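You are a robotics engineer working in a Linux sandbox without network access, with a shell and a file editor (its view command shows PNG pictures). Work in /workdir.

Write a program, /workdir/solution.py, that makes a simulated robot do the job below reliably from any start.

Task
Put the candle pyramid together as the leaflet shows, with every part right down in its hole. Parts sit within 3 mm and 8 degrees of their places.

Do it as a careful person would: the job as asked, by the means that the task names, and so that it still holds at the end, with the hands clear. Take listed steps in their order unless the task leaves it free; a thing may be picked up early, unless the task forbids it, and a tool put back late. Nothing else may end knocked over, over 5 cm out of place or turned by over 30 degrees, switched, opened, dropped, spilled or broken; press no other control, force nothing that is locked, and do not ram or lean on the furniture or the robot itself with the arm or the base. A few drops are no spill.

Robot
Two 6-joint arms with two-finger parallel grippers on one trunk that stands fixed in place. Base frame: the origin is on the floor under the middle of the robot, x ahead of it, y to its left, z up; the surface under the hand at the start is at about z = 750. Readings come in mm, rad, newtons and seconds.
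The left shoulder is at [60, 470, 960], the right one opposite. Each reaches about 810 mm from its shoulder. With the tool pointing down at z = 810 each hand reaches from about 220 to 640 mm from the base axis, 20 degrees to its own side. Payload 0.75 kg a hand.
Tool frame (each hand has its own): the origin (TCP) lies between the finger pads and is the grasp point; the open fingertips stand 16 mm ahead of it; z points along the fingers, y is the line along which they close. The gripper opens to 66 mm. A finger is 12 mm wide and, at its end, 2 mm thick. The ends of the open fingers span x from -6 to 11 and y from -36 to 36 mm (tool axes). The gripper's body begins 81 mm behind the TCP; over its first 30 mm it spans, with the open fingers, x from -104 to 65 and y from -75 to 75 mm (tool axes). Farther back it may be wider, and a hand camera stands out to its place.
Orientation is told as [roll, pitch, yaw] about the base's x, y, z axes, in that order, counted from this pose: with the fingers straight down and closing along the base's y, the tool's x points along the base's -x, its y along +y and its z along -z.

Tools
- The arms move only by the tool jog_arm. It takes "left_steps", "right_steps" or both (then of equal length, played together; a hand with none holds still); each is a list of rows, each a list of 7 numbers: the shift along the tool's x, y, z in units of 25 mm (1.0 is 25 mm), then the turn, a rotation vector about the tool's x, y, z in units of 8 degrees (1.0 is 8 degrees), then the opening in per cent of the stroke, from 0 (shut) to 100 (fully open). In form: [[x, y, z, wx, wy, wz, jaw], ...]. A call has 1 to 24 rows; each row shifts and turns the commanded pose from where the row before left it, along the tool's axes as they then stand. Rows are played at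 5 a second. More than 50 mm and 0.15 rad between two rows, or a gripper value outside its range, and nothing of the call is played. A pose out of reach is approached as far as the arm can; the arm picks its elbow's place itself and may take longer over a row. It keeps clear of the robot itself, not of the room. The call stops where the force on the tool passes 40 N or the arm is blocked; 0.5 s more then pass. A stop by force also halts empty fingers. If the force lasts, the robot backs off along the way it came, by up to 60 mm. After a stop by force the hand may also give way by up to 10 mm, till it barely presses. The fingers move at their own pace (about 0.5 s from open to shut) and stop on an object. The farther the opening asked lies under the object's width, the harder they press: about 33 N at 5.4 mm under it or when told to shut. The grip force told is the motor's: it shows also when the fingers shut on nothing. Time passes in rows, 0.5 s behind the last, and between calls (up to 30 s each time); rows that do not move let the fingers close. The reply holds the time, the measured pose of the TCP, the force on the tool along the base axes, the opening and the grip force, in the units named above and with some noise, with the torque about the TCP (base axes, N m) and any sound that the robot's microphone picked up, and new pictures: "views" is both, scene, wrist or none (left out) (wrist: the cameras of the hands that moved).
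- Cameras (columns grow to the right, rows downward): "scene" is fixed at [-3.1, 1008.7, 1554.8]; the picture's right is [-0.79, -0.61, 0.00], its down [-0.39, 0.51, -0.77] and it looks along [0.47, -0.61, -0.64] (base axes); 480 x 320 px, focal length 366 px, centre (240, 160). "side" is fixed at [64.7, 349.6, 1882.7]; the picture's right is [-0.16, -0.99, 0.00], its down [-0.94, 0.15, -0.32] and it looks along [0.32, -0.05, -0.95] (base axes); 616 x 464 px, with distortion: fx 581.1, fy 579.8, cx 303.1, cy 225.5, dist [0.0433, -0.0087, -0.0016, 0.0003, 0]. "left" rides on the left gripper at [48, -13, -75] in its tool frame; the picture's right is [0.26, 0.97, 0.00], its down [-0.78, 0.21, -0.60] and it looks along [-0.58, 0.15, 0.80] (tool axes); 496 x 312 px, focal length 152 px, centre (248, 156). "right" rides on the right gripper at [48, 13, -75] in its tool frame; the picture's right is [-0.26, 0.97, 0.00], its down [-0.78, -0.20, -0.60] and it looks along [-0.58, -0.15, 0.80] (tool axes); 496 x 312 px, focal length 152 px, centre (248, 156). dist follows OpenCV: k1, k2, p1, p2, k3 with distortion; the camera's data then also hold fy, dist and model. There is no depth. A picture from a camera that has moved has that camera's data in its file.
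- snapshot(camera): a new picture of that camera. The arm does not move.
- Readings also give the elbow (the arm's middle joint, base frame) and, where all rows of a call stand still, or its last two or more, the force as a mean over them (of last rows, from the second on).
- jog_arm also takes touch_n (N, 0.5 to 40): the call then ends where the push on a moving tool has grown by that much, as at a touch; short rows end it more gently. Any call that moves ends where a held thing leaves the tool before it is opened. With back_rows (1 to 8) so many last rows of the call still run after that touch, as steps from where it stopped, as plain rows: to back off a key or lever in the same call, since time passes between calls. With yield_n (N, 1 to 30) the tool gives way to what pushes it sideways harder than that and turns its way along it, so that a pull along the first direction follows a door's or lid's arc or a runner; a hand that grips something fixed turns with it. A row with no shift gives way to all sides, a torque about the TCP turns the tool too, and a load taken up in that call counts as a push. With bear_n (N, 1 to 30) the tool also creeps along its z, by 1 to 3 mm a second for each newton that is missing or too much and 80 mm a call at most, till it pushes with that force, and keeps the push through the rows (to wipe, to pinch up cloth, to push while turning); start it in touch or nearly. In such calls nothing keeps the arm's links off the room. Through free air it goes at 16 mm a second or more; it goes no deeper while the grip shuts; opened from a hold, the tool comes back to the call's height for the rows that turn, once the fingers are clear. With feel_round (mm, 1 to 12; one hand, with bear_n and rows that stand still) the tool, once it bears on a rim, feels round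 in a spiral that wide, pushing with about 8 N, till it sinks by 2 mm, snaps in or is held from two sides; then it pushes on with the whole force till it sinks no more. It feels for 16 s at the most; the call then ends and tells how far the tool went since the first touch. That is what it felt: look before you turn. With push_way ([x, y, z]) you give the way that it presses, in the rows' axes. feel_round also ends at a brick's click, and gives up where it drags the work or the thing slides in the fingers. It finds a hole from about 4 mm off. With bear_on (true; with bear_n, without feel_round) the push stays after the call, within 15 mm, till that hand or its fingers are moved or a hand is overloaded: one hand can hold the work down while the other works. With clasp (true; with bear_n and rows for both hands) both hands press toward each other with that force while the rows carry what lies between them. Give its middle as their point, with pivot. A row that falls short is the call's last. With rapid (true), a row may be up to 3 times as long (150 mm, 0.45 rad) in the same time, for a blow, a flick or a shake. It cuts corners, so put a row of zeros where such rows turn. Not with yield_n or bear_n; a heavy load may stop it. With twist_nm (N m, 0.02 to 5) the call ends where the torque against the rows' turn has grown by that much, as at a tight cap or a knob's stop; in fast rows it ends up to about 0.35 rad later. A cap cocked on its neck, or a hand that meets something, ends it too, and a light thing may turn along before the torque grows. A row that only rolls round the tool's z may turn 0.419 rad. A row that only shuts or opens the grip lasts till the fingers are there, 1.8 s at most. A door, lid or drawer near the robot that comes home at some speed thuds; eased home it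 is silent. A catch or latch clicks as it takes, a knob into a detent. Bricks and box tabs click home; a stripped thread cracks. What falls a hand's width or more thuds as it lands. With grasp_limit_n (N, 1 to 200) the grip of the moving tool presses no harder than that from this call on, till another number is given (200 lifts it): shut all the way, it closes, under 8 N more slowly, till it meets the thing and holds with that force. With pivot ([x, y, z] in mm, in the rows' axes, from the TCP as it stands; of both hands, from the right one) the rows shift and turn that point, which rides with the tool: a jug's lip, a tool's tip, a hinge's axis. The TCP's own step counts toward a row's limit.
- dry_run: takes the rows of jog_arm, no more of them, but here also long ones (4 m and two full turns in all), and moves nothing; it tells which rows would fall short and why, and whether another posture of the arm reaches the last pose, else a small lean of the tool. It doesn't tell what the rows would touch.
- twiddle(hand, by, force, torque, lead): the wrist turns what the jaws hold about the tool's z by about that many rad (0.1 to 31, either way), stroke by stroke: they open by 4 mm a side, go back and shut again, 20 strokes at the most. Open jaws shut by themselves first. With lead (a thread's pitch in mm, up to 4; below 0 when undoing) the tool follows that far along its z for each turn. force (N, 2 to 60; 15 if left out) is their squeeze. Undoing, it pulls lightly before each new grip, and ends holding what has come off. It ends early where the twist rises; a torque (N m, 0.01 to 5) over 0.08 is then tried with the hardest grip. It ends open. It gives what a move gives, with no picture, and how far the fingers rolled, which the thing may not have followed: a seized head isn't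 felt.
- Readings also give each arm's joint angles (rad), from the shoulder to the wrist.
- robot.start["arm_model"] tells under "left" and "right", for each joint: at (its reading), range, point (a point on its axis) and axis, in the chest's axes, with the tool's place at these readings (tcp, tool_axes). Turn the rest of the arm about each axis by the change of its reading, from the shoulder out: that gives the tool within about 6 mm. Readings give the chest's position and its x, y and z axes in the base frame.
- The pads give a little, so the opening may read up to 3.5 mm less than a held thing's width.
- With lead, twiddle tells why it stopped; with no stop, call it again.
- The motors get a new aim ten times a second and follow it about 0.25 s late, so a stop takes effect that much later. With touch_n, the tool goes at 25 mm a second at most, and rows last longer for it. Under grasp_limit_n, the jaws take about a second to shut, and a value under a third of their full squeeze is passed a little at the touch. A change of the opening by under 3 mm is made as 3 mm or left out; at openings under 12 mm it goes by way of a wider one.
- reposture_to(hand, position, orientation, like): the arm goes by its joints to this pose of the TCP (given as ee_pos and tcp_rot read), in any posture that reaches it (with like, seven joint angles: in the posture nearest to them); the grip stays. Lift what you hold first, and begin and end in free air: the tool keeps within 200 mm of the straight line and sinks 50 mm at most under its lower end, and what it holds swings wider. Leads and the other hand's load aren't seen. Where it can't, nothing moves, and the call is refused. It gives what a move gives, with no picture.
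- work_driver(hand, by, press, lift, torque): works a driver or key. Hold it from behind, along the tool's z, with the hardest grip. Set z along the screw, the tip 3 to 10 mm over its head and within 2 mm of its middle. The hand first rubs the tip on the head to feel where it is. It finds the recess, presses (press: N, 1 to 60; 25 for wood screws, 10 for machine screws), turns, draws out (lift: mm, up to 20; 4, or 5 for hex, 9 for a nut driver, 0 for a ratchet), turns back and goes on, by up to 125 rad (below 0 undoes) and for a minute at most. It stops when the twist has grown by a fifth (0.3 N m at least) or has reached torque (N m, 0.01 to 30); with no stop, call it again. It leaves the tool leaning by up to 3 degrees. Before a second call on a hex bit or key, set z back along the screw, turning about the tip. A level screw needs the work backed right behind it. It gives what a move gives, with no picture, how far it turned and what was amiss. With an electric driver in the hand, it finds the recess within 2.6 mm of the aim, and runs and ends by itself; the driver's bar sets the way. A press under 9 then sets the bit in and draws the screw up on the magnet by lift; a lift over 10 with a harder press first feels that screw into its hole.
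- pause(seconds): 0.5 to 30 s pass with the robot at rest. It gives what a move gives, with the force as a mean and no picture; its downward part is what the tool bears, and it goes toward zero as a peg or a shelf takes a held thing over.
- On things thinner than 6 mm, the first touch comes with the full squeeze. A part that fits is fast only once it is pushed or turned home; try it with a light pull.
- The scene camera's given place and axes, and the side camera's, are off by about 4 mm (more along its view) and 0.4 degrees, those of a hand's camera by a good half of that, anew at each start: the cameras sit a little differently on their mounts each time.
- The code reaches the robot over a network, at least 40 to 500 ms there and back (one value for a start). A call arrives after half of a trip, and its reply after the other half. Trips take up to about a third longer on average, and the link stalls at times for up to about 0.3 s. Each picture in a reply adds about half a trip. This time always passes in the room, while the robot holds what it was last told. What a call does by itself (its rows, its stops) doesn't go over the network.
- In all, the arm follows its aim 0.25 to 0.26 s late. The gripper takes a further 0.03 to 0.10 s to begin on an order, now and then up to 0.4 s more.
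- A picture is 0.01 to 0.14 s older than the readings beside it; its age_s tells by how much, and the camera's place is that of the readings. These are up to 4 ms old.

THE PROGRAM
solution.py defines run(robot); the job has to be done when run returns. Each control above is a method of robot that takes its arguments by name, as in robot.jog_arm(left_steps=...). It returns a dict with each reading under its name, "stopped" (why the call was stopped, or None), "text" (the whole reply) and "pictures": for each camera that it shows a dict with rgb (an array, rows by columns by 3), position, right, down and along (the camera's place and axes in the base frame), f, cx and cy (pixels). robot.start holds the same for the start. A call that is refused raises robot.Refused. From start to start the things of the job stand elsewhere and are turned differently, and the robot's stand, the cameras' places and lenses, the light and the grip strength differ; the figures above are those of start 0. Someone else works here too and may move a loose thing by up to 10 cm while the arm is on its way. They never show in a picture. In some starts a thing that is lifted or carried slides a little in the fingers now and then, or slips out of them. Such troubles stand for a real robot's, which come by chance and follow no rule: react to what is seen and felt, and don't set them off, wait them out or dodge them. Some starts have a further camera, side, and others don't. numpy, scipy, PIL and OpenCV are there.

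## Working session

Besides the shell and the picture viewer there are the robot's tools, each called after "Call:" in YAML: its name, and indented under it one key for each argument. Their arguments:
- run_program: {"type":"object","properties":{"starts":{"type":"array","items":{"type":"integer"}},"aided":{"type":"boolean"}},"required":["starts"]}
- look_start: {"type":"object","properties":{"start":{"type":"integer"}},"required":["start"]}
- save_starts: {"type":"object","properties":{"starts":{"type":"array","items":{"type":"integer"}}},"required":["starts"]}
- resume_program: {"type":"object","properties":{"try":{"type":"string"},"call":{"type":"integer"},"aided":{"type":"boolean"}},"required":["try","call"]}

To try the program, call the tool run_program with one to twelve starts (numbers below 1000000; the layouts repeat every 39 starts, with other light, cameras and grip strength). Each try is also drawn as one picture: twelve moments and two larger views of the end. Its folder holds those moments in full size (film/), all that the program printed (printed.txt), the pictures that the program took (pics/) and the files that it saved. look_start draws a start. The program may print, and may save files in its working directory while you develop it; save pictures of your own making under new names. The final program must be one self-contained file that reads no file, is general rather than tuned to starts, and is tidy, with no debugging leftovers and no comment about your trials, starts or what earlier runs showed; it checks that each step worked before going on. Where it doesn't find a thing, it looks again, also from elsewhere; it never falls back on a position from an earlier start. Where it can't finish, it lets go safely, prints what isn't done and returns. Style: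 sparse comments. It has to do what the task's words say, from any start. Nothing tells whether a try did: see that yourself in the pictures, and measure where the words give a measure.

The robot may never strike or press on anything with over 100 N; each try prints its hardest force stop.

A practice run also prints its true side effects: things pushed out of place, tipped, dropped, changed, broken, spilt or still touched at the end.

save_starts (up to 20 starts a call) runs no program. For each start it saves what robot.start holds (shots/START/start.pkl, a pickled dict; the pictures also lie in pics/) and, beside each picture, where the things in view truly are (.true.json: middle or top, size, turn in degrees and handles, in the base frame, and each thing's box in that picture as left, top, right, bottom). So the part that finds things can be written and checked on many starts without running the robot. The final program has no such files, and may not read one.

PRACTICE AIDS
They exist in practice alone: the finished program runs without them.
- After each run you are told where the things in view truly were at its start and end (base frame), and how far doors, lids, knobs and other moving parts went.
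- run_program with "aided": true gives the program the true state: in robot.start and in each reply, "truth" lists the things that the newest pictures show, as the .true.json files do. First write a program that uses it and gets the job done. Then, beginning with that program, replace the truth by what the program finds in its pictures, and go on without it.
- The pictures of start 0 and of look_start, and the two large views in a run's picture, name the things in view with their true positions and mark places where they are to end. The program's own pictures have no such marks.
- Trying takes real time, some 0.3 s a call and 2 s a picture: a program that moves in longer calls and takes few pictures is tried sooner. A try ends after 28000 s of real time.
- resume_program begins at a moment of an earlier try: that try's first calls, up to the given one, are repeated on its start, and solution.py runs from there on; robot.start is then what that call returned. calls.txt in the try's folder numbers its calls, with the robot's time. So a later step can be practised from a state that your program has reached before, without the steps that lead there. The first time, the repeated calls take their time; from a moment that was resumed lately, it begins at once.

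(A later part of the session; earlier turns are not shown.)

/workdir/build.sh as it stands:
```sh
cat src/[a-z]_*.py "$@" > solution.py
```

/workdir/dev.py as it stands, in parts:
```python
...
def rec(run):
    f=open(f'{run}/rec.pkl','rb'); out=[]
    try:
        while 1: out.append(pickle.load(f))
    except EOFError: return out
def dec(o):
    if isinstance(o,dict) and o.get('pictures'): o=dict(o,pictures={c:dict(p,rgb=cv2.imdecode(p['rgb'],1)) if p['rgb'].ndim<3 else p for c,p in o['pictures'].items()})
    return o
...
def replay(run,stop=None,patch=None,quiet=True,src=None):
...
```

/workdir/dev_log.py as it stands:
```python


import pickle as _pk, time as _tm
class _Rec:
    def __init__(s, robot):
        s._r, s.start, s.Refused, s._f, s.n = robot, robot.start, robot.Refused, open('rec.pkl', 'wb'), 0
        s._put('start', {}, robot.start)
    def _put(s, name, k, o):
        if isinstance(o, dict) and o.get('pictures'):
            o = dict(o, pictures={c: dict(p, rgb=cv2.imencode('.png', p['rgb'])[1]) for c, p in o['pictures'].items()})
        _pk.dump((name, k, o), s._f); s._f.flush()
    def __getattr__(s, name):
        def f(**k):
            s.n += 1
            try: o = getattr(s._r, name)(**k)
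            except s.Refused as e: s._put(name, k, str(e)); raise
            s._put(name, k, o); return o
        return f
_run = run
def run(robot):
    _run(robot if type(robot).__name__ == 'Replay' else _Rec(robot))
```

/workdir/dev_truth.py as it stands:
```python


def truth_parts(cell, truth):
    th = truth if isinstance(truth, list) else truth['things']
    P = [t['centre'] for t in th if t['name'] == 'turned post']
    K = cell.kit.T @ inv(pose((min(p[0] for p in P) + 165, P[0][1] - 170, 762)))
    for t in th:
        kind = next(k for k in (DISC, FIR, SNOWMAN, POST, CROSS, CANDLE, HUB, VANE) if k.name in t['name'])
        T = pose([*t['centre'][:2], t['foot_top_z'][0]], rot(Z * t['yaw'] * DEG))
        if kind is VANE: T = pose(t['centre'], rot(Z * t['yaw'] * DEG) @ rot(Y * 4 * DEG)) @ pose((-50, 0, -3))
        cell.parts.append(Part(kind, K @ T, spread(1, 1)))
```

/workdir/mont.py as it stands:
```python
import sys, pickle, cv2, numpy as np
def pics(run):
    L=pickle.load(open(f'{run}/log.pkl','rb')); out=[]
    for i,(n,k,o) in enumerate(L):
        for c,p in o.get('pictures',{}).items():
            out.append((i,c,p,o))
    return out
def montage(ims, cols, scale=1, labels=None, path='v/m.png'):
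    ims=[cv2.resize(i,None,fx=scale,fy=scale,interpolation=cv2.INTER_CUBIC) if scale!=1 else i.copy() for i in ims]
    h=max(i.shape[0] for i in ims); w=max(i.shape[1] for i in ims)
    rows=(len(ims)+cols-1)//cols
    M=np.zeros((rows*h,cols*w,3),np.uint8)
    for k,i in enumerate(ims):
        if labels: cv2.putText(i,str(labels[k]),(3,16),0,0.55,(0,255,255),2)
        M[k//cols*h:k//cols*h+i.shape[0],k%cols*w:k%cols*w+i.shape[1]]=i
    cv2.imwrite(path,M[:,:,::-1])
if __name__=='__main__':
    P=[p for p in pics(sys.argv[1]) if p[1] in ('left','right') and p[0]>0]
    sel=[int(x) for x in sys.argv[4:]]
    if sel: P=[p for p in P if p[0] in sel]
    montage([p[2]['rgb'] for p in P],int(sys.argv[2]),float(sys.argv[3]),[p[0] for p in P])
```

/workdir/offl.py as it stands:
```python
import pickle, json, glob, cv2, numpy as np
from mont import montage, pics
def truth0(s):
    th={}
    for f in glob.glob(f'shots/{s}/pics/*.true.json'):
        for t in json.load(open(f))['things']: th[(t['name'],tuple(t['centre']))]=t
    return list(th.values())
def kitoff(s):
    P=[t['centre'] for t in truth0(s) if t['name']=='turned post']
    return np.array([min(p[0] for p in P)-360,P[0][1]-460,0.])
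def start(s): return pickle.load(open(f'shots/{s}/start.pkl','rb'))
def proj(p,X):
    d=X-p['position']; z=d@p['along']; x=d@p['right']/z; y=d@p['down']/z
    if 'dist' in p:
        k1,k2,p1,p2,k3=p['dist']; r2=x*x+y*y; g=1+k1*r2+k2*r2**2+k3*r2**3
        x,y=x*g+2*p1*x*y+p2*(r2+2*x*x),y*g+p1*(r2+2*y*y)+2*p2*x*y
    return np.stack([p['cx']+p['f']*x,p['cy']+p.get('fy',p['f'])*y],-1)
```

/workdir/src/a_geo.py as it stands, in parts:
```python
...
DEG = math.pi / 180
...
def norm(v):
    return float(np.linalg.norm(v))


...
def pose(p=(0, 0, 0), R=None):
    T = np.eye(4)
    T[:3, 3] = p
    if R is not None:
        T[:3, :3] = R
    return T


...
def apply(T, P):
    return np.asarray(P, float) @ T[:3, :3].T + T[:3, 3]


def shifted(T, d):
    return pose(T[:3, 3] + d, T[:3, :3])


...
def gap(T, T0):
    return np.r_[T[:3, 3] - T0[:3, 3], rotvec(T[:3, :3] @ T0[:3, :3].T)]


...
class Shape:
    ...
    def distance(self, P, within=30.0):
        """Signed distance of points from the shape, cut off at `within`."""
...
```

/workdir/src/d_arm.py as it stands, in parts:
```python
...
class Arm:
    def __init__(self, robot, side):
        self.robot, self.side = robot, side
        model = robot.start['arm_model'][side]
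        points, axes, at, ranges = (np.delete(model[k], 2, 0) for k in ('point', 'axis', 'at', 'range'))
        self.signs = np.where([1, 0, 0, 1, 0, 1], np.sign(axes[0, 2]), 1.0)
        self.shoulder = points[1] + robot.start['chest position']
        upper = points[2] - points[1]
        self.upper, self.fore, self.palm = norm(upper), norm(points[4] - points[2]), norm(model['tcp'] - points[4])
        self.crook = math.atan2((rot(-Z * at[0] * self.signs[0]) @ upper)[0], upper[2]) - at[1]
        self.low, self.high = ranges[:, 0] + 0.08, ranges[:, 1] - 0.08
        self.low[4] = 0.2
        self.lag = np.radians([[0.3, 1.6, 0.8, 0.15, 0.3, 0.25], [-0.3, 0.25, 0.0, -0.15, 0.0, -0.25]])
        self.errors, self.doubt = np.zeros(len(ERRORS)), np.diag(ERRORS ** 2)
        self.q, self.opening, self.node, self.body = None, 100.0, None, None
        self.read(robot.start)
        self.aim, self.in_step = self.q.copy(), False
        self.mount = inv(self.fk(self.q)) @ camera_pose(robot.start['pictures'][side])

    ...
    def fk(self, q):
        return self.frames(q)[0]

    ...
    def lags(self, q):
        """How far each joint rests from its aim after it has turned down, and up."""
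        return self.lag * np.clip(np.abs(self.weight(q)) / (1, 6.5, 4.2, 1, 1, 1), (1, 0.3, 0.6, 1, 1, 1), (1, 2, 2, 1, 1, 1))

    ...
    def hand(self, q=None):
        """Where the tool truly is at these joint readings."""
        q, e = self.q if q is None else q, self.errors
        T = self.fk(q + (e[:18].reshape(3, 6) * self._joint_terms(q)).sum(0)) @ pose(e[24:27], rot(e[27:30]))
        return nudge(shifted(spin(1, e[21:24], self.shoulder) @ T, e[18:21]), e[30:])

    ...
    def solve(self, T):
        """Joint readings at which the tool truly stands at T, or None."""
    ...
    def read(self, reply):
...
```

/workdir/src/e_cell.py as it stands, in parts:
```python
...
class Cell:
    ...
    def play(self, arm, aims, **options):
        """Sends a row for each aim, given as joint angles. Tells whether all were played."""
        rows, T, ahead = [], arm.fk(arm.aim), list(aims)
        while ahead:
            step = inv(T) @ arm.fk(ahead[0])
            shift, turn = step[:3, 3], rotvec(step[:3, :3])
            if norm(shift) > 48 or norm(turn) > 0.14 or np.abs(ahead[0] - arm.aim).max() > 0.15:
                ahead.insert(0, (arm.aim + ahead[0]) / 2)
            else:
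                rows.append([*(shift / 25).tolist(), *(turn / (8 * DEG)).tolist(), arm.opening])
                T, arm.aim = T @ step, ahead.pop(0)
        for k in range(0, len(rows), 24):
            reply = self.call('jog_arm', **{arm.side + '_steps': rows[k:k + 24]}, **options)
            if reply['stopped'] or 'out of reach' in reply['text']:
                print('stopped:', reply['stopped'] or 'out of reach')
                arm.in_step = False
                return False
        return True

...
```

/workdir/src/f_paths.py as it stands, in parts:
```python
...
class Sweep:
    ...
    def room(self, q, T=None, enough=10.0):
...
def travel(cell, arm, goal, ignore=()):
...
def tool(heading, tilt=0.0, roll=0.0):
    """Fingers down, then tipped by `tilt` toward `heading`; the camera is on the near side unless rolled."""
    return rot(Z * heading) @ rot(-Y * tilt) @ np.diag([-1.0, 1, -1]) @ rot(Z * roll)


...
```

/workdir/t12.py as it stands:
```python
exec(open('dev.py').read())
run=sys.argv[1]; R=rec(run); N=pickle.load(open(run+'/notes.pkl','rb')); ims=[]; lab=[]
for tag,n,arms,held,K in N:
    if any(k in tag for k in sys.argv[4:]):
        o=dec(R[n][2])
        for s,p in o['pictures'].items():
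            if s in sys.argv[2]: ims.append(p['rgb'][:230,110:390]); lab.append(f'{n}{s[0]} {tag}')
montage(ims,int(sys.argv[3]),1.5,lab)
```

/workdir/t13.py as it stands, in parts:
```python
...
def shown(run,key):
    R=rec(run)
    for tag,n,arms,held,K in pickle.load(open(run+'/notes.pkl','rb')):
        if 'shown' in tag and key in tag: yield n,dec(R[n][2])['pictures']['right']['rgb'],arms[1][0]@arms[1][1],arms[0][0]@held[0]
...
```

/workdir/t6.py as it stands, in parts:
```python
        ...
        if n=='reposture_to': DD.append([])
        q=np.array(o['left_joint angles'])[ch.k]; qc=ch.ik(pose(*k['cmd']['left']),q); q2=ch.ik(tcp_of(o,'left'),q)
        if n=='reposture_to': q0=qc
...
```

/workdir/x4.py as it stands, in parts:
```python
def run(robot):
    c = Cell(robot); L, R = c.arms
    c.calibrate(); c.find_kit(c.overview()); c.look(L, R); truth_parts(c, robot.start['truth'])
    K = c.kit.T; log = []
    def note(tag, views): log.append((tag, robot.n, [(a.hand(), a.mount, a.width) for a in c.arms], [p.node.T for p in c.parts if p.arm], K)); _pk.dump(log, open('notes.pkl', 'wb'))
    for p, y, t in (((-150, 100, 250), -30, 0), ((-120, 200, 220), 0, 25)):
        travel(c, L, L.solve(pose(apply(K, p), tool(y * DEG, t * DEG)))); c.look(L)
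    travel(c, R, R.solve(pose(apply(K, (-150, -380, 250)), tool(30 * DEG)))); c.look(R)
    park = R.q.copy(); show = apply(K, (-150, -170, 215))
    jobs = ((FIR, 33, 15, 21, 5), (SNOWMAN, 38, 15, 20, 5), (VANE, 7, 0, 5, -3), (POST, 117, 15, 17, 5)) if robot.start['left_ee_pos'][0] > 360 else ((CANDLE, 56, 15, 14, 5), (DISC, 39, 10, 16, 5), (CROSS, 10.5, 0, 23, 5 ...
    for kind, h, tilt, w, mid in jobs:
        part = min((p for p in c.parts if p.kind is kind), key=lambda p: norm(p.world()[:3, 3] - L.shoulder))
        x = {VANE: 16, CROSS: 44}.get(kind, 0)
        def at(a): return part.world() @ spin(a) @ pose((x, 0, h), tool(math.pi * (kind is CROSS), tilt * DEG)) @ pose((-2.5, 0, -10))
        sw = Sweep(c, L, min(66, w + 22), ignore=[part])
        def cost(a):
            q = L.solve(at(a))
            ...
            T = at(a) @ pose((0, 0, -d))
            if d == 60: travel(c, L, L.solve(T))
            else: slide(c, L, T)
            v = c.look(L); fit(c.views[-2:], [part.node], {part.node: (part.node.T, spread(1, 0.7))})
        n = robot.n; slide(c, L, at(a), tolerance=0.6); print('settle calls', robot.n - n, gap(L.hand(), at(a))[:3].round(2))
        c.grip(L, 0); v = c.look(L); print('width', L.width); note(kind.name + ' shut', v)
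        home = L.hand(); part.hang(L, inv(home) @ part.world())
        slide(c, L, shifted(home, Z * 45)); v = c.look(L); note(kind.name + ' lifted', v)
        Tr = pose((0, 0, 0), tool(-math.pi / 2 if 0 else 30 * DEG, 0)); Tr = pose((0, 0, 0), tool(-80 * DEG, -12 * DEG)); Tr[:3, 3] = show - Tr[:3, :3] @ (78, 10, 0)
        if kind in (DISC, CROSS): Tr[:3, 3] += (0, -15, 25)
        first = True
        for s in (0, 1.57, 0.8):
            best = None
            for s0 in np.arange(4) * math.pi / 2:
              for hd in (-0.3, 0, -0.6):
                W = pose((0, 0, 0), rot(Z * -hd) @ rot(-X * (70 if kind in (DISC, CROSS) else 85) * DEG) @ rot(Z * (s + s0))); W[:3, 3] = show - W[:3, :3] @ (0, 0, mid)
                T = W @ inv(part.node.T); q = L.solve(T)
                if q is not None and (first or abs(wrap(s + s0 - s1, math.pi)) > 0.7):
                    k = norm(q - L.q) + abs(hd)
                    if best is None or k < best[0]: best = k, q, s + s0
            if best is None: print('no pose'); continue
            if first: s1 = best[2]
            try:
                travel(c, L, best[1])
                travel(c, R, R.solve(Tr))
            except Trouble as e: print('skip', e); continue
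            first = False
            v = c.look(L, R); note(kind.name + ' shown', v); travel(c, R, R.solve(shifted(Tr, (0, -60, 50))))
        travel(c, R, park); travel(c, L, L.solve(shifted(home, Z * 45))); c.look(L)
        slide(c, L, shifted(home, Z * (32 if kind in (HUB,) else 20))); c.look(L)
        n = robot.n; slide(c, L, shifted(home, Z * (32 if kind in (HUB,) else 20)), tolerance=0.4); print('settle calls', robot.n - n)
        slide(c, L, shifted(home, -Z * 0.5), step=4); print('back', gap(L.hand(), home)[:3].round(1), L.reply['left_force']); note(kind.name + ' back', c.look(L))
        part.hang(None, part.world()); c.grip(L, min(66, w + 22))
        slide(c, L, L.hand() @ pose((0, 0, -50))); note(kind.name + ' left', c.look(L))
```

Call:
run_program:
  starts: [22,37]
  aided: true

```text
start 22: the program crashed; ended at 65 s after 30 calls; force stops 0; side effects: py tree is still touched; picture: runs/012_start22/film.png
truly, at the start (base frame, mm): snow disc middle [355.0, 155.0, 787.0], turned -90.0 degrees; wooden fir middle [380.0, 382.0, 794.0], turned -167.0 degrees; wooden snowman middle [370.0, 302.0, 793.0], turned 32.0 degrees; turned post middle [360.0, 460.0, 838.0], turned -90.0 degrees; pyramid candle middle [360.0, 45.0, 797.0], turned -90.0 degrees; turned post middle [440.0, 460.0, 838.0], turned -90.0 degrees; pyramid candle middle [440.0, 45.0, 797.0], turned -90.0 degrees; turned post middle [520.0, 460.0, 838.0], turned -90.0 degrees; pyramid candle middle [520.0, 45.0, 797.0], turned -90.0 degrees; turned post middle [600.0, 460.0, 838.0], turned -90.0 degrees; pyramid candle middle [600.0, 45.0, 797.0], turned -90.0 degrees; cross frame middle [553.0, 608.0, 767.0], turned 81.0 degrees; hub shaft middle [589.0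, 113.0, 848.0], turned -90.0 degrees; wooden vane middle [340.0, 594.0, 777.0], turned 90.0 degrees; wooden vane middle [430.0, 594.0, 777.0], turned 90.0 degrees; wooden vane middle [340.0, -75.0, 777.0], turned -90.0 degrees
truly, at the end (base frame, mm): snow disc middle [355.0, 155.0, 787.0], turned -90.0 degrees; wooden fir middle [374.0, 149.0, 974.0], turned -71.0 degrees; wooden snowman middle [370.0, 302.0, 793.0], turned 32.0 degrees; turned post middle [360.0, 460.0, 838.0], turned -90.0 degrees; pyramid candle middle [360.0, 45.0, 797.0], turned -90.0 degrees; turned post middle [440.0, 460.0, 838.0], turned -90.0 degrees; pyramid candle middle [440.0, 45.0, 797.0], turned -90.0 degrees; turned post middle [520.0, 460.0, 838.0], turned -90.0 degrees; pyramid candle middle [520.0, 45.0, 797.0], turned -90.0 degrees; turned post middle [600.0, 460.0, 838.0], turned -90.0 degrees; pyramid candle middle [600.0, 45.0, 797.0], turned -90.0 degrees; cross frame middle [553.0, 608.0, 767.0], turned 81.0 degrees; hub shaft middle [589.0, 113.0, 848.0], turned -90.0 degrees; wooden vane middle [340.0, 594.0, 777.0], turned 90.0 degrees; wooden vane middle [430.0, 594.0, 777.0], turned 90.0 degrees; wooden vane middle [340.0, -75.0, 777.0], turned -90.0 degrees
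fir cost -5.648350313829116
settle calls 4 [-0.39  0.22 -0.11]
width 20.6
Traceback (most recent call last):
  File "solution.py", line 1214, in run
    _run(robot if type(robot).__name__ == 'Replay' else _Rec(robot))
    ~~~~^^^^^^^^^^^^^^^^^^^^^^^^^^^^^^^^^^^^^^^^^^^^^^^^^^^^^^^^^^^^
  File "solution.py", line 1184, in run
    travel(c, R, R.solve(Tr))
    ~~~~~~^^^^^^^^^^^^^^^^^^^
  File "solution.py", line 1074, in travel
    way, path = route(sweep_now(cell, arm, ignore), arm.q, goal), []
                ~~~~~^^^^^^^^^^^^^^^^^^^^^^^^^^^^^^^^^^^^^^^^^^^
  File "solution.py", line 1049, in route
    slack = [(q, sweep.room(q, enough=30.0)) for q in (start, goal)]
                 ~~~~~~~~~~^^^^^^^^^^^^^^^^
  File "solution.py", line 1009, in room
    elbow, wrist = self.arm.frames(q)[1][2:4]
                   ~~~~~~~~~~~~~~~^^^
  File "solution.py", line 647, in frames
    waist = rot(Z * q[0])
                    ~^^^
TypeError: 'NoneType' object is not subscriptable

start 37: the program crashed; ended at 95 s after 42 calls; force stops 0; side effects: py candle0 is still touched; picture: runs/012_start37/film.png
truly, at the start (base frame, mm): snow disc middle [355.0, 105.0, 787.0], turned -90.0 degrees; wooden fir middle [378.0, 254.0, 794.0], turned -52.0 degrees; wooden snowman middle [456.0, 51.0, 793.0], turned 110.0 degrees; turned post middle [360.0, 410.0, 838.0], turned -90.0 degrees; pyramid candle middle [360.0, -5.0, 797.0], turned -90.0 degrees; turned post middle [440.0, 410.0, 838.0], turned -90.0 degrees; pyramid candle middle [440.0, -5.0, 797.0], turned -90.0 degrees; turned post middle [520.0, 410.0, 838.0], turned -90.0 degrees; pyramid candle middle [520.0, -5.0, 797.0], turned -90.0 degrees; turned post middle [600.0, 410.0, 838.0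], turned -90.0 degrees; pyramid candle middle [600.0, -5.0, 797.0], turned -90.0 degrees; cross frame middle [556.0, 536.0, 767.0], turned 76.0 degrees; hub shaft middle [589.0, 64.0, 848.0], turned -90.0 degrees; wooden vane middle [340.0, 544.0, 777.0], turned 90.0 degrees; wooden vane middle [430.0, 545.0, 777.0], turned 90.0 degrees; wooden vane middle [340.0, -125.0, 777.0], turned -90.0 degrees
truly, at the end (base frame, mm): snow disc middle [355.0, 105.0, 787.0], turned -90.0 degrees; wooden fir middle [378.0, 254.0, 794.0], turned -52.0 degrees; wooden snowman middle [456.0, 51.0, 793.0], turned 110.0 degrees; turned post middle [360.0, 410.0, 838.0], turned -90.0 degrees; pyramid candle middle [374.0, 100.0, 981.0], turned -175.0 degrees; turned post middle [440.0, 410.0, 838.0], turned -90.0 degrees; pyramid candle middle [440.0, -5.0, 797.0], turned -90.0 degrees; turned post middle [520.0, 410.0, 838.0], turned -90.0 degrees; pyramid candle middle [520.0, -5.0, 797.0], turned -90.0 degrees; turned post middle [600.0, 410.0, 838.0], turned -90.0 degrees; pyramid candle middle [600.0, -5.0, 797.0], turned -90.0 degrees; cross frame middle [556.0, 536.0, 767.0], turned 76.0 degrees; hub shaft middle [589.0, 64.0, 848.0], turned -90.0 degrees; wooden vane middle [340.0, 544.0, 777.0], turned 90.0 degrees; wooden vane middle [430.0, 545.0, 777.0], turned 90.0 degrees; wooden vane middle [340.0, -125.0, 777.0], turned -90.0 degrees
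candle cost -9.641581554841487
settle calls 3 [ 0.   -0.07 -0.03]
width 12.6
Traceback (most recent call last):
  File "solution.py", line 1214, in run
    _run(robot if type(robot).__name__ == 'Replay' else _Rec(robot))
    ~~~~^^^^^^^^^^^^^^^^^^^^^^^^^^^^^^^^^^^^^^^^^^^^^^^^^^^^^^^^^^^^
  File "solution.py", line 1188, in run
    travel(c, R, park); travel(c, L, L.solve(shifted(home, Z * 45))); c.look(L)
                        ~~~~~~^^^^^^^^^^^^^^^^^^^^^^^^^^^^^^^^^^^^^^
  File "solution.py", line 1074, in travel
    way, path = route(sweep_now(cell, arm, ignore), arm.q, goal), []
                ~~~~~^^^^^^^^^^^^^^^^^^^^^^^^^^^^^^^^^^^^^^^^^^^
  File "solution.py", line 1069, in route
    raise Trouble('no clear way for the %s arm' % arm.side)
<run_path>.Trouble: no clear way for the left arm
```

```bash
cd /workdir && cat > t16.py <<'E'
exec(open('dev.py').read())
def patch(G):
    r0=G['route']
    def route(sw,a,b):
        t=time.time()
        try: w=r0(sw,a,b); print('route',sw.arm.side,len(w),round(time.time()-t,2)); return w
        except G['Trouble']:
            print('fail',sw.arm.side,a/DEG,b/DEG,sw.room(a,enough=50),sw.room(b,enough=50),time.time()-t); G['SW']=sw,a,b; raise
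    G['route']=route
G=replay('runs/012_start37',stop=1000,patch=patch,quiet=False)
sw,a,b=G['SW']
for s in np.linspace(0,1,11): print(s,sw.room(a+(b-a)*s,enough=80),sw.arm.hand(a+(b-a)*s)[:3,3])
E
python3 t16.py; cat runs/012_start37/calls.txt | tail -20 | cut -c1-150
```

```text
route left 2 0.03
route left 2 0.03
route right 2 0.02
candle cost -9.641581554841487
route left 2 0.06
settle calls 3 [ 0.   -0.07 -0.03]
width 12.6
route left 2 0.08
route right 2 0.03
route right 2 0.02
route left 2 0.03
route right 2 0.02
route right 2 0.02
route left 2 0.02
route right 2 0.02
route right 2 0.02
route right 2 0.02
fail left [ -22.01   27.02  118.74 -114.99   88.01  163.91] [-56.    36.06  73.22  -4.67  56.05   5.05] 39.93865064615502 13.308606660553028 9.123076438903809
ended by Trouble('no clear way for the left arm')
0.0 39.93865064615502 [372.12 131.07 981.02]
0.1 58.128860673382704 [342.5  106.89 961.83]
0.2 63.52932139276952 [317.06  90.77 940.11]
0.30000000000000004 54.9036936300138 [298.22  80.86 917.32]
0.4 51.84229917334566 [287.51  74.81 895.2 ]
0.5 52.54330383378437 [285.43  70.05 875.63]
0.6000000000000001 38.71630200229242 [291.46  64.1  860.47]
0.7000000000000001 25.935904590248242 [304.13  54.82 851.42]
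0.8 21.963714638839292 [321.22  40.67 849.85]
0.9 12.229244374227164 [339.98  20.85 856.72]
1.0 13.308606660552993 [357.45  -4.65 872.44]
23 44.0 s jog_arm
24 45.1 s jog_arm
25 47.7 s jog_arm
26 48.8 s jog_arm
27 54.7 s jog_arm
28 56.2 s jog_arm
29 61.9 s jog_arm
30 63.4 s jog_arm
31 64.4 s jog_arm
32 67.1 s jog_arm
33 72.8 s jog_arm
34 75.0 s jog_arm
35 76.0 s jog_arm
36 78.7 s jog_arm
37 81.7 s jog_arm
38 84.0 s jog_arm
39 85.0 s jog_arm
40 87.6 s jog_arm
41 93.3 s jog_arm
42 94.7 s jog_arm
```

```bash
cd /workdir && cat >> t16.py <<'E'
arm=sw.arm
for h in (10,20,40,80,130,190):
    q=arm.solve(shifted(arm.hand(b),Z*h)); print(h,None if q is None else (q/DEG,sw.room(q,enough=80)))
    q=arm.solve(shifted(arm.hand(a),Z*h)); print('   ',None if q is None else (q/DEG,sw.room(q,enough=80)))
P=apply(arm.hand(b),sw.points)
for shape,back,m in sw.bodies:
    d=shape.distance(apply(back,P),60)-sw.margins
    if d.min()<40: print(m,d.min(),sw.points[d.argmin()])
for s in np.linspace(0.85,1,16): print(round(s,2),round(sw.room(a+(b-a)*s,enough=80),1),end='; ')
E
python3 t16.py | tail -18
```

```text
0.8 21.963714638839292 [321.22  40.67 849.85]
0.9 12.229244374227164 [339.98  20.85 856.72]
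1.0 13.308606660552993 [357.45  -4.65 872.44]
10 (array([-55.99,  35.37,  72.43,  -4.65,  57.53,   5.03]), np.float64(9.964349199618187))
    (array([ -22.  ,   25.41,  118.76, -114.9 ,   87.43,  162.42]), np.float64(44.01438196173846))
20 (array([-55.98,  34.73,  71.56,  -4.64,  59.03,   5.  ]), np.float64(3.6408269730514746))
    (array([ -21.99,   23.83,  118.71, -114.79,   86.85,  160.9 ]), np.float64(47.14797519322566))
40 (array([-55.97,  33.6 ,  69.58,  -4.61,  62.13,   4.95]), np.float64(1.001392949384254))
    (array([ -21.98,   20.78,  118.41, -114.52,   85.65,  157.77]), np.float64(56.75867824162462))
80 (array([-55.95,  32.  ,  64.57,  -4.56,  68.74,   4.86]), np.float64(-10.006339631159278))
    (array([ -21.95,   15.18,  117.03, -113.75,   83.22,  151.19]), 80)
130 (array([-55.92,  31.51,  55.85,  -4.53,  77.95,   4.74]), np.float64(-23.075302353377765))
    (array([ -21.92,    9.25,  113.88, -112.33,   80.22,  142.52]), 80)
190 (array([-55.89,  34.55,  38.99,  -4.51,  91.77,   4.56]), np.float64(-13.507625169918265))
    (array([ -21.88,    3.95,  108.08, -109.96,   76.9 ,  131.67]), 80)
[462.14 219.09 761.01] 28.0 [23.85 -2.85 62.63]
[ 353.8  -103.36 1057.25] 13.0 [-104.  -32. -150.]
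0.85 15.3; 0.86 13.4; 0.87 11.5; 0.88 11.0; 0.89 11.5; 0.9 12.2; 0.91 13.3; 0.92 14.6; 0.93 15.9; 0.94 17.4; 0.95 18.9; 0.96 20.6; 0.97 21.2; 0.98 18.5; 0.99 15.9; 1.0 13.3; 
```

```bash
cd /workdir && python3 t12.py runs/012_start37 left,right 4 shown lifted && ls v | head -30; cat mont.py
```

```text
a.png
b.png
ba1.pkl
ba2.pkl
colours.txt
m.png
m1.png
side0.png
side12.png
side18.png
side24.png
side30.png
side36.png
side6.png
import sys, pickle, cv2, numpy as np
def pics(run):
    L=pickle.load(open(f'{run}/log.pkl','rb')); out=[]
    for i,(n,k,o) in enumerate(L):
        for c,p in o.get('pictures',{}).items():
            out.append((i,c,p,o))
    return out
def montage(ims, cols, scale=1, labels=None, path='v/m.png'):
    ims=[cv2.resize(i,None,fx=scale,fy=scale,interpolation=cv2.INTER_CUBIC) if scale!=1 else i.copy() for i in ims]
    h=max(i.shape[0] for i in ims); w=max(i.shape[1] for i in ims)
    rows=(len(ims)+cols-1)//cols
    M=np.zeros((rows*h,cols*w,3),np.uint8)
    for k,i in enumerate(ims):
        if labels: cv2.putText(i,str(labels[k]),(3,16),0,0.55,(0,255,255),2)
        M[k//cols*h:k//cols*h+i.shape[0],k%cols*w:k%cols*w+i.shape[1]]=i
    cv2.imwrite(path,M[:,:,::-1])
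if __name__=='__main__':
    P=[p for p in pics(sys.argv[1]) if p[1] in ('left','right') and p[0]>0]
    sel=[int(x) for x in sys.argv[4:]]
    if sel: P=[p for p in P if p[0] in sel]
    montage([p[2]['rgb'] for p in P],int(sys.argv[2]),float(sys.argv[3]),[p[0] for p in P])
```

View /workdir/v/m.png

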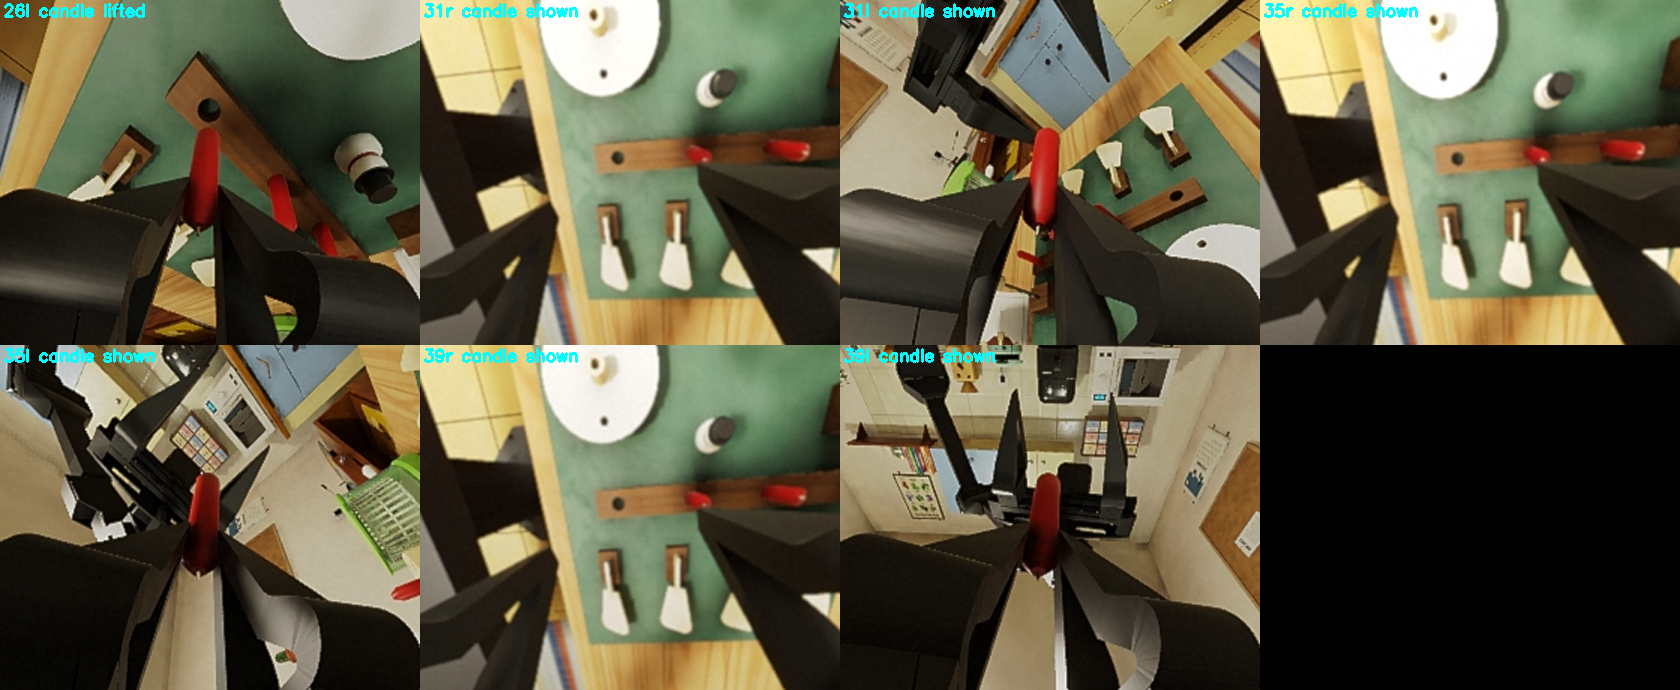

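```bash
cd /workdir && python3 - <<'E'
s=open('x4.py').read()
s=s.replace("show = apply(K, (-150, -170, 215))","show = np.array([350, 20, 975.])").replace("apply(K, (-150, -380, 250))","np.array([330, -330, 1010.])")
s=s.replace("Tr[:3, :3] @ (78, 10, 0)","Tr[:3, :3] @ (44, 12, 20)")
s=s.replace("travel(c, R, R.solve(shifted(Tr, (0, -60, 50))))","travel(c, R, R.solve(shifted(Tr, (0, -90, 40))))")
s=s.replace("Tr[:3, 3] += (0, -15, 25)","Tr[:3, 3] += (0, -25, 35)").replace("for s in (0, 1.57, 0.8):","for s in (0, 1.57):")
open('x4.py','w').write(s)
E
sh build.sh dev_truth.py x4.py dev_log.py && cat > t17.py <<'E'
exec(open('dev.py').read())
st=dec(rec('runs/012_start22')[0][2])
class Rb: start=st
c=Cell(Rb); L,R=c.arms
show=np.array([350,20,975.])
Tr = pose((0, 0, 0), tool(-80 * DEG, -12 * DEG)); Tr[:3, 3] = show - Tr[:3, :3] @ (44, 12, 20)
for d in ((0,0,0),(0,-25,35),(0,-90,40),(0,-115,75)): print(R.solve(shifted(Tr,d)))
print(R.solve(pose((330,-330,1010),tool(30*DEG))))
E
python3 t17.py
```

```text
[0.94 0.5  1.11 0.15 1.38 2.32]
[0.91 0.42 1.13 0.16 1.45 2.3 ]
[0.81 0.24 1.39 0.17 1.39 2.19]
[0.77 0.17 1.37 0.17 1.49 2.16]
[ 0.48 -0.17  1.92  0.    1.38 -0.05]
```

Call:
run_program:
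  starts: [22,37]
  aided: true

```text
start 22: the program ran to its end; ended at 450 s after 186 calls; force stops 0; side effects: none; picture: runs/013_start22/film.png
truly, at the start (base frame, mm): snow disc middle [355.0, 155.0, 787.0], turned -90.0 degrees; wooden fir middle [380.0, 382.0, 794.0], turned -167.0 degrees; wooden snowman middle [370.0, 302.0, 793.0], turned 32.0 degrees; turned post middle [360.0, 460.0, 838.0], turned -90.0 degrees; pyramid candle middle [360.0, 45.0, 797.0], turned -90.0 degrees; turned post middle [440.0, 460.0, 838.0], turned -90.0 degrees; pyramid candle middle [440.0, 45.0, 797.0], turned -90.0 degrees; turned post middle [520.0, 460.0, 838.0], turned -90.0 degrees; pyramid candle middle [520.0, 45.0, 797.0], turned -90.0 degrees; turned post middle [600.0, 460.0, 838.0], turned -90.0 degrees; pyramid candle middle [600.0, 45.0, 797.0], turned -90.0 degrees; cross frame middle [553.0, 608.0, 767.0], turned 81.0 degrees; hub shaft middle [589.0, 113.0, 848.0], turned -90.0 degrees; wooden vane middle [340.0, 594.0, 777.0], turned 90.0 degrees; wooden vane middle [430.0, 594.0, 777.0], turned 90.0 degrees; wooden vane middle [340.0, -75.0, 777.0], turned -90.0 degrees
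truly, at the end (base frame, mm): snow disc middle [355.0, 155.0, 787.0], turned -90.0 degrees; wooden fir middle [381.0, 382.0, 794.0], turned -170.0 degrees; wooden snowman middle [372.0, 303.0, 793.0], turned 28.0 degrees; turned post middle [426.0, 520.0, 770.0], turned 100.0 degrees; pyramid candle middle [360.0, 45.0, 797.0], turned -90.0 degrees; turned post middle [440.0, 460.0, 838.0], turned -90.0 degrees; pyramid candle middle [440.0, 45.0, 797.0], turned -90.0 degrees; turned post middle [520.0, 460.0, 838.0], turned -90.0 degrees; pyramid candle middle [520.0, 45.0, 797.0], turned -90.0 degrees; turned post middle [600.0, 460.0, 838.0], turned -90.0 degrees; pyramid candle middle [600.0, 45.0, 797.0], turned -90.0 degrees; cross frame middle [553.0, 608.0, 767.0], turned 81.0 degrees; hub shaft middle [589.0, 113.0, 848.0], turned -90.0 degrees; wooden vane middle [343.0, 596.0, 777.0], turned 84.0 degrees; wooden vane middle [430.0, 594.0, 777.0], turned 90.0 degrees; wooden vane middle [340.0, -75.0, 777.0], turned -90.0 degrees
fir cost -5.643714323093045
settle calls 2 [-0.1   0.07 -0.32]
width 20.6
settle calls 4
back [-0.8  0.   0.1] [-0.5, 1.6, 4.0]
snowman cost -9.942298833150414
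settle calls 6 [-0.11 -0.05  0.05]
width 18.9
settle calls 9
back [0.6 1.6 0.2] [1.1, -0.7, 0.2]
vane cost 0.9279605014952076
settle calls 9 [0.63 0.39 0.61]
width 2.7
settle calls 3
back [2.3 3.8 8.4] [-8.0, -1.6, 25.7]
post cost -9.9346905332222
settle calls 2 [ 0.21 -0.05 -0.17]
width 15.1
settle calls 9
back [10.4  0.4 13.8] [-0.4, 0.7, 15.1]

start 37: the program ran to its end; ended at 483 s after 212 calls; force stops 0; side effects: none; picture: runs/013_start37/film.png
truly, at the start (base frame, mm): snow disc middle [355.0, 105.0, 787.0], turned -90.0 degrees; wooden fir middle [378.0, 254.0, 794.0], turned -52.0 degrees; wooden snowman middle [456.0, 51.0, 793.0], turned 110.0 degrees; turned post middle [360.0, 410.0, 838.0], turned -90.0 degrees; pyramid candle middle [360.0, -5.0, 797.0], turned -90.0 degrees; turned post middle [440.0, 410.0, 838.0], turned -90.0 degrees; pyramid candle middle [440.0, -5.0, 797.0], turned -90.0 degrees; turned post middle [520.0, 410.0, 838.0], turned -90.0 degrees; pyramid candle middle [520.0, -5.0, 797.0], turned -90.0 degrees; turned post middle [600.0, 410.0, 838.0], turned -90.0 degrees; pyramid candle middle [600.0, -5.0, 797.0], turned -90.0 degrees; cross frame middle [556.0, 536.0, 767.0], turned 76.0 degrees; hub shaft middle [589.0, 64.0, 848.0], turned -90.0 degrees; wooden vane middle [340.0, 544.0, 777.0], turned 90.0 degrees; wooden vane middle [430.0, 545.0, 777.0], turned 90.0 degrees; wooden vane middle [340.0, -125.0, 777.0], turned -90.0 degrees
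truly, at the end (base frame, mm): snow disc middle [355.0, 105.0, 787.0], turned -90.0 degrees; wooden fir middle [378.0, 254.0, 794.0], turned -52.0 degrees; wooden snowman middle [456.0, 16.0, 784.0], turned 117.0 degrees; turned post middle [360.0, 410.0, 838.0], turned -90.0 degrees; pyramid candle middle [347.0, -45.0, 769.0], turned 114.0 degrees; turned post middle [440.0, 410.0, 838.0], turned -90.0 degrees; pyramid candle middle [440.0, -4.0, 797.0], turned -92.0 degrees; turned post middle [520.0, 410.0, 838.0], turned -90.0 degrees; pyramid candle middle [520.0, -5.0, 797.0], turned -90.0 degrees; turned post middle [600.0, 410.0, 838.0], turned -90.0 degrees; pyramid candle middle [600.0, -5.0, 797.0], turned -90.0 degrees; cross frame middle [557.0, 536.0, 767.0], turned 76.0 degrees; hub shaft middle [481.0, 40.0, 796.0], turned 91.0 degrees; wooden vane middle [340.0, 545.0, 777.0], turned 90.0 degrees; wooden vane middle [430.0, 545.0, 777.0], turned 90.0 degrees; wooden vane middle [340.0, -125.0, 777.0], turned -90.0 degrees
candle cost -9.64075000662751
settle calls 9 [ 0.35 -0.12  0.77]
width 12.6
settle calls 9
back [ 0.9  1.4 33.8] [-0.2, 1.4, -0.1]
snow disc cost -9.72221901835286
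settle calls 9 [13.82  4.69 39.35]
width 0.0
settle calls 9
back [12.7 -2.2 43.2] [-0.4, 0.5, -0.7]
cross frame cost 0.6912273420003042
stopped: out of reach
settle calls 11 [0.65 0.3  0.37]
width 22.0
settle calls 9
back [ 0.8 -0.2 -0.4] [-0.1, -0.7, 1.9]
hub shaft cost -9.588732047199626
settle calls 5 [-0.11 -0.08 -0.23]
width 13.6
settle calls 9
back [ 5.9 -4.  29.3] [1.9, -1.8, 10.2]
```

```bash
cd /workdir && cat > t18.py <<'E'
exec(open('dev.py').read())
run=sys.argv[1]; out=[]
def patch(G):
    p0=G['Cell'].play
    def play(s,arm,aims,**o):
        r=p0(s,arm,aims,**o); e=gap(arm.fk(arm.q),arm.fk(arm.aim-0+arm.lags(arm.aim).mean(0)))
        out.append((G['ROBOT'].n,arm.side,len(aims),norm(e[:3]),norm(e[3:])/DEG,arm.q/DEG,arm.reply['text'])); return r
    G['Cell'].play=play
replay(run,stop=2000,patch=patch)
last={}
for n,s,k,a,b,q,t in out:
    if abs(a-last.get(s,0))>6 or b>4: print(n,s,k,round(a,1),round(b,1),q.round(0),[l for l in t.split('\n') if not l.startswith(('left_','right_','time','chest'))][:3])
    last[s]=a
E
python3 t18.py runs/013_start37 | head -30; echo; python3 t18.py runs/013_start22 | head -20
```

```text
48 left 44 37.6 8.2 [-57.  35.  67.  -2.  65.   9.] ["left joints allow a turn about the tool's z of: [2.793, -3.142]"]
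50 left 10 32.6 8.5 [-57.  37.  69.  -2.  62.  10.] ["left joints allow a turn about the tool's z of: [2.793, -3.142]"]
52 left 7 31.1 8.8 [-57.  37.  69.  -1.  62.  10.] ["left joints allow a turn about the tool's z of: [2.793, -3.142]"]
53 left 3 26.2 8.6 [-57.  37.  71.  -2.  60.  10.] ["left joints allow a turn about the tool's z of: [2.793, -3.142]"]
54 left 3 25.3 8.8 [-57.  37.  72.  -2.  59.  10.] ["left joints allow a turn about the tool's z of: [2.793, -3.142]"]
55 left 3 31.6 8.3 [-57.  39.  66.  -1.  65.   9.] ["left joints allow a turn about the tool's z of: [2.793, -3.142]"]
56 left 3 25.3 8.4 [-57.  39.  67.  -1.  63.   9.] ["left joints allow a turn about the tool's z of: [2.793, -3.142]"]
57 left 3 25.9 8.6 [-57.  39.  67.  -1.  64.  10.] ["left joints allow a turn about the tool's z of: [2.793, -3.142]"]
58 left 3 25.1 8.2 [-57.  38.  68.  -2.  63.   9.] ["left joints allow a turn about the tool's z of: [2.793, -3.142]"]
59 left 3 24.6 8.4 [-57.  38.  68.  -1.  63.  10.] ["left joints allow a turn about the tool's z of: [2.793, -3.142]"]
60 left 3 24.7 8.4 [-57.  38.  69.  -2.  62.  10.] ["left joints allow a turn about the tool's z of: [2.793, -3.142]"]
61 left 14 33.9 8.7 [-57.  38.  71.  -2.  58.  10.] ["left joints allow a turn about the tool's z of: [2.793, -3.142]"]
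64 left 9 32.0 8.6 [-59.  34.  63.   2.  73.  15.] ["left joints allow a turn about the tool's z of: [2.793, -3.316]"]
67 left 11 43.5 8.4 [-50.  20.  90.   1.  62.  -1.] ["left joints allow a turn about the tool's z of: [2.967, -2.967]"]
69 left 12 44.3 8.3 [-50.  23.  92.   1.  57.  -0.] ["left joints allow a turn about the tool's z of: [2.967, -2.967]"]
71 left 11 45.7 8.5 [-50.  26.  93.   2.  53.  -1.] ["left joints allow a turn about the tool's z of: [2.967, -2.967]"]
72 left 3 44.1 8.6 [-50.  27.  92.   2.  55.  -1.] ["left joints allow a turn about the tool's z of: [2.967, -2.967]"]
73 left 3 43.8 8.5 [-50.  27.  92.   2.  55.  -1.] ["left joints allow a turn about the tool's z of: [2.967, -2.967]"]
74 left 3 43.4 8.4 [-50.  27.  92.   2.  55.  -1.] ["left joints allow a turn about the tool's z of: [2.967, -2.967]"]
75 left 3 41.8 8.2 [-50.  27.  92.   2.  55.  -1.] ["left joints allow a turn about the tool's z of: [2.967, -2.967]"]
76 left 3 42.8 8.4 [-50.  27.  92.   2.  55.  -1.] ["left joints allow a turn about the tool's z of: [2.967, -2.967]"]
77 left 3 42.6 8.3 [-50.  27.  92.   2.  55.  -1.] ["left joints allow a turn about the tool's z of: [2.967, -2.967]"]
78 left 3 42.4 8.3 [-50.  28.  91.   2.  55.  -1.] ["left joints allow a turn about the tool's z of: [2.967, -2.967]"]
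79 left 3 40.8 8.6 [-50.  28.  92.   2.  55.  -1.] ["left joints allow a turn about the tool's z of: [2.967, -2.967]"]
82 left 8 44.0 8.5 [-51.  24.  79.   6.  72.   6.] ["left joints allow a turn about the tool's z of: [2.967, -3.142]"]
84 left 22 41.6 9.0 [-33.   6. 106. -69.  54. -28.] ["left joints allow a turn about the tool's z of: [3.491, -2.443]"]
89 left 19 40.7 8.8 [ -31.   10.  101.  -73.   66. -115.] ["left joints allow a turn about the tool's z of: [5.061, -1.047]"]
96 left 27 42.9 8.7 [-51.  24.  79.   6.  72.   6.] ["left joints allow a turn about the tool's z of: [2.967, -3.142]"]
98 left 11 42.8 8.8 [-51.  25.  82.   6.  68.   5.] ["left joints allow a turn about the tool's z of: [2.967, -3.142]"]
100 left 8 41.2 8.6 [-51.  26.  82.   6.  68.   5.] ["left joints allow a turn about the tool's z of: [2.967, -3.142]"]

140 left 8 10.2 0.6 [ 23.  12. 132.  -8.  36. -59.] ["left joints allow a turn about the tool's z of: [4.014, -1.92]"]
143 left 9 2.7 0.5 [ 24.   5. 129.  -7.  45. -60.] ["left joints allow a turn about the tool's z of: [4.014, -1.92]"]
182 left 8 18.1 3.3 [ -1. -13. 137.  -3.  35.   1.] ["left joints allow a turn about the tool's z of: [2.967, -2.967]"]
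185 left 9 3.3 3.3 [ -0. -24. 137.  -3.  43.   2.] ["left joints allow a turn about the tool's z of: [2.967, -2.967]"]
```

```bash
cd /workdir && cat > t19.py <<'E'
exec(open('dev.py').read())
R=rec('runs/013_start37')
for n in (46,47,48):
    name,k,o=R[n]; print(n,name,[ (a,np.shape(v)) for a,v in k.items()],o['stopped']); print('  ',o['text'][:100].replace('\n','|'),'...',[l for l in o['text'].split('\n') if not l.startswith(('left_','right_','time','chest'))]); print('  ',o['left_joint angles'],o['time'],o['left_force'])
def patch(G):
    p0=G['Cell'].play
    def play(s,arm,aims,**o):
        if G['ROBOT'].n==46: print(arm.aim/DEG); print((np.array(aims)/DEG)[::3].round(0))
        return p0(s,arm,aims,**o)
    G['Cell'].play=play
replay('runs/013_start37',stop=49,patch=patch,quiet=False)
print(R[0][2]['arm_model']['left']['range'])
E
python3 t19.py
```

```text
46 jog_arm [('left_steps', (24, 7))] None
   time: 108.9|left_ee_pos: [340.6, 16.8, 905.9]|left_tcp_rot: [-0.312, -0.052, -0.524]|left_force: [-2 ... ["left joints allow a turn about the tool's z of: [3.316, -2.793]"]
   [0.916, 0.562, 0.0, 1.3, 0.298, 1.126, 0.276] 108.9 [-2.8, 2.1, -1.5]
47 jog_arm [('left_steps', (24, 7))] None
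   time: 114.6|left_ee_pos: [359.7, -0.4, 914.5]|left_tcp_rot: [0.009, -0.222, -1.149]|left_force: [-1. ... ["left joints allow a turn about the tool's z of: [2.793, -3.142]"]
   [0.995, 0.609, 0.0, 1.171, 0.028, 1.14, -0.164] 114.6 [-1.1, 2.8, -0.5]
48 jog_arm [('left_steps', (22, 7))] None
   time: 119.8|left_ee_pos: [359.8, -0.9, 914.6]|left_tcp_rot: [0.009, -0.224, -1.15]|left_force: [-1.0 ... ["left joints allow a turn about the tool's z of: [2.793, -3.142]"]
   [0.995, 0.611, 0.0, 1.169, 0.028, 1.14, -0.164] 119.8 [-1.0, 1.9, -0.2]
candle cost -9.64075000662751
settle calls 9 [ 0.35 -0.12  0.77]
width 12.6
[[-3.05433, 3.05433], [-1.81514, 1.22173], [0.0, 0.0], [0.03491, 3.10669], [-3.05433, 3.05433], [-1.8326, 2.19911], [-3.05433, 3.05433]]
```

```bash
cd /workdir && python3 - <<'E'
exec(open('dev.py').read())
R=rec('runs/013_start37')
for n in (45,46,47,48):
    name,k,o=R[n]; print(n,name,o['time'],o['left_joint angles'],o['left_ee_pos']);
    if 'left_steps' in k and n>45: print(np.array(k['left_steps'])[::3,:6])
E
cat runs/013_start37/calls.txt | sed -n 43,50p
```

```text
45 jog_arm 103.2 [0.698, 0.469, 0.0, 1.623, 1.089, 1.262, 1.606] [302.1, 46.3, 944.5]
46 jog_arm 108.9 [0.916, 0.562, 0.0, 1.3, 0.298, 1.126, 0.276] [340.6, 16.8, 905.9]
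[[-0.08 -0.04  0.09  0.02 -0.21  0.52]
 [-0.07 -0.04  0.08 -0.   -0.21  0.53]
 [-0.07 -0.04  0.07 -0.03 -0.2   0.53]
 [-0.07 -0.05  0.06 -0.05 -0.19  0.53]
 [-0.07 -0.05  0.04 -0.07 -0.18  0.52]
 [-0.08 -0.05  0.03 -0.08 -0.17  0.51]
 [-0.09 -0.05  0.02 -0.1  -0.15  0.48]
 [-0.19 -0.08  0.01 -0.22 -0.25  0.9 ]]
47 jog_arm 114.6 [0.995, 0.609, 0.0, 1.171, 0.028, 1.14, -0.164] [359.7, -0.4, 914.5]
[[-0.2  -0.04 -0.02 -0.23 -0.17  0.79]
 [-0.18  0.01 -0.04 -0.27 -0.06  0.77]
 [-0.02  0.   -0.01 -0.    0.    0.  ]
 [-0.    0.   -0.   -0.    0.    0.  ]
 [-0.    0.   -0.   -0.    0.    0.  ]
 [-0.    0.   -0.   -0.    0.    0.  ]
 [ 0.    0.    0.    0.    0.    0.  ]
 [ 0.    0.    0.    0.    0.    0.  ]]
48 jog_arm 119.8 [0.995, 0.611, 0.0, 1.169, 0.028, 1.14, -0.164] [359.8, -0.9, 914.6]
[[0. 0. 0. 0. 0. 0.]
 [0. 0. 0. 0. 0. 0.]
 [0. 0. 0. 0. 0. 0.]
 [0. 0. 0. 0. 0. 0.]
 [0. 0. 0. 0. 0. 0.]
 [0. 0. 0. 0. 0. 0.]
 [0. 0. 0. 0. 0. 0.]
 [0. 0. 0. 0. 0. 0.]]
43 95.4 s jog_arm
44 97.5 s jog_arm
45 103.2 s jog_arm
46 108.9 s jog_arm
47 114.6 s jog_arm
48 119.8 s jog_arm
49 120.8 s jog_arm
50 123.8 s jog_arm
```

```bash
cd /workdir && cat > t19.py <<'E'
exec(open('dev.py').read())
def patch(G):
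    p0=G['Cell'].play
    def play(s,arm,aims,**o):
        if 40<=G['ROBOT'].n<=46: print(G['ROBOT'].n,arm.side,'aim',arm.aim/DEG,'q',arm.q/DEG,len(aims)); print((np.array(aims)/DEG)[::6].round(0)) if arm.side=='left' else 0
        return p0(s,arm,aims,**o)
    G['Cell'].play=play
replay('runs/013_start37',stop=49,patch=patch,quiet=False)
E
python3 t19.py
```

```text
candle cost -9.64075000662751
settle calls 9 [ 0.35 -0.12  0.77]
width 12.6
41 right aim [ 55.25  28.11  62.73   4.58  78.18 133.81] q [ 55.27  29.51  63.32   4.53  78.32 133.73] 7
42 right aim [ 48.07  12.89  78.82   5.43  78.63 126.64] q [ 47.86  13.92  79.21   5.31  78.73 126.63] 30
44 left aim [ -28.26   26.23  110.57 -107.59   81.85 -159.15] q [ -28.17   27.15  110.97 -107.02   81.7  -159.12] 44
[[ -28.   24.  110. -107.   81. -161.]
 [ -30.   22.  106.  -98.   79. -153.]
 [ -35.   24.  100.  -82.   76. -125.]
 [ -40.   26.   92.  -62.   72.  -92.]
 [ -46.   29.   83.  -42.   69.  -57.]
 [ -51.   31.   76.  -23.   65.  -24.]
 [ -55.   33.   70.   -8.   63.   -0.]
 [ -56.   36.   73.   -6.   56.    5.]]
```

```bash
cd /workdir && sed -i 's/T, arm.aim = T @ step, ahead.pop(0)/T, arm.aim = arm.fk(ahead[0]), ahead.pop(0)/' src/e_cell.py && cat > t20.py <<'E'
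exec(open('t13.py').read().split("if __name__")[0])
ims=[]
for run,key in (('22','fir'),('22','snowman'),('22','vane'),('22','post'),('37','candle'),('37','cross'),('37','hub')):
    for n,rgb,Tc,T in list(shown(f'runs/013_start{run}',key)):
        ims.append(rgb[:170,130:370]); print(key,n)
montage(ims,5,1.4)
E
python3 t20.py | tr '\n' ' '
```

```text
fir 31 fir 35 snowman 73 snowman 77 vane 124 vane 128 post 160 post 164 candle 37 candle 41 cross 139 cross 144 hub 186 hub 190 
```

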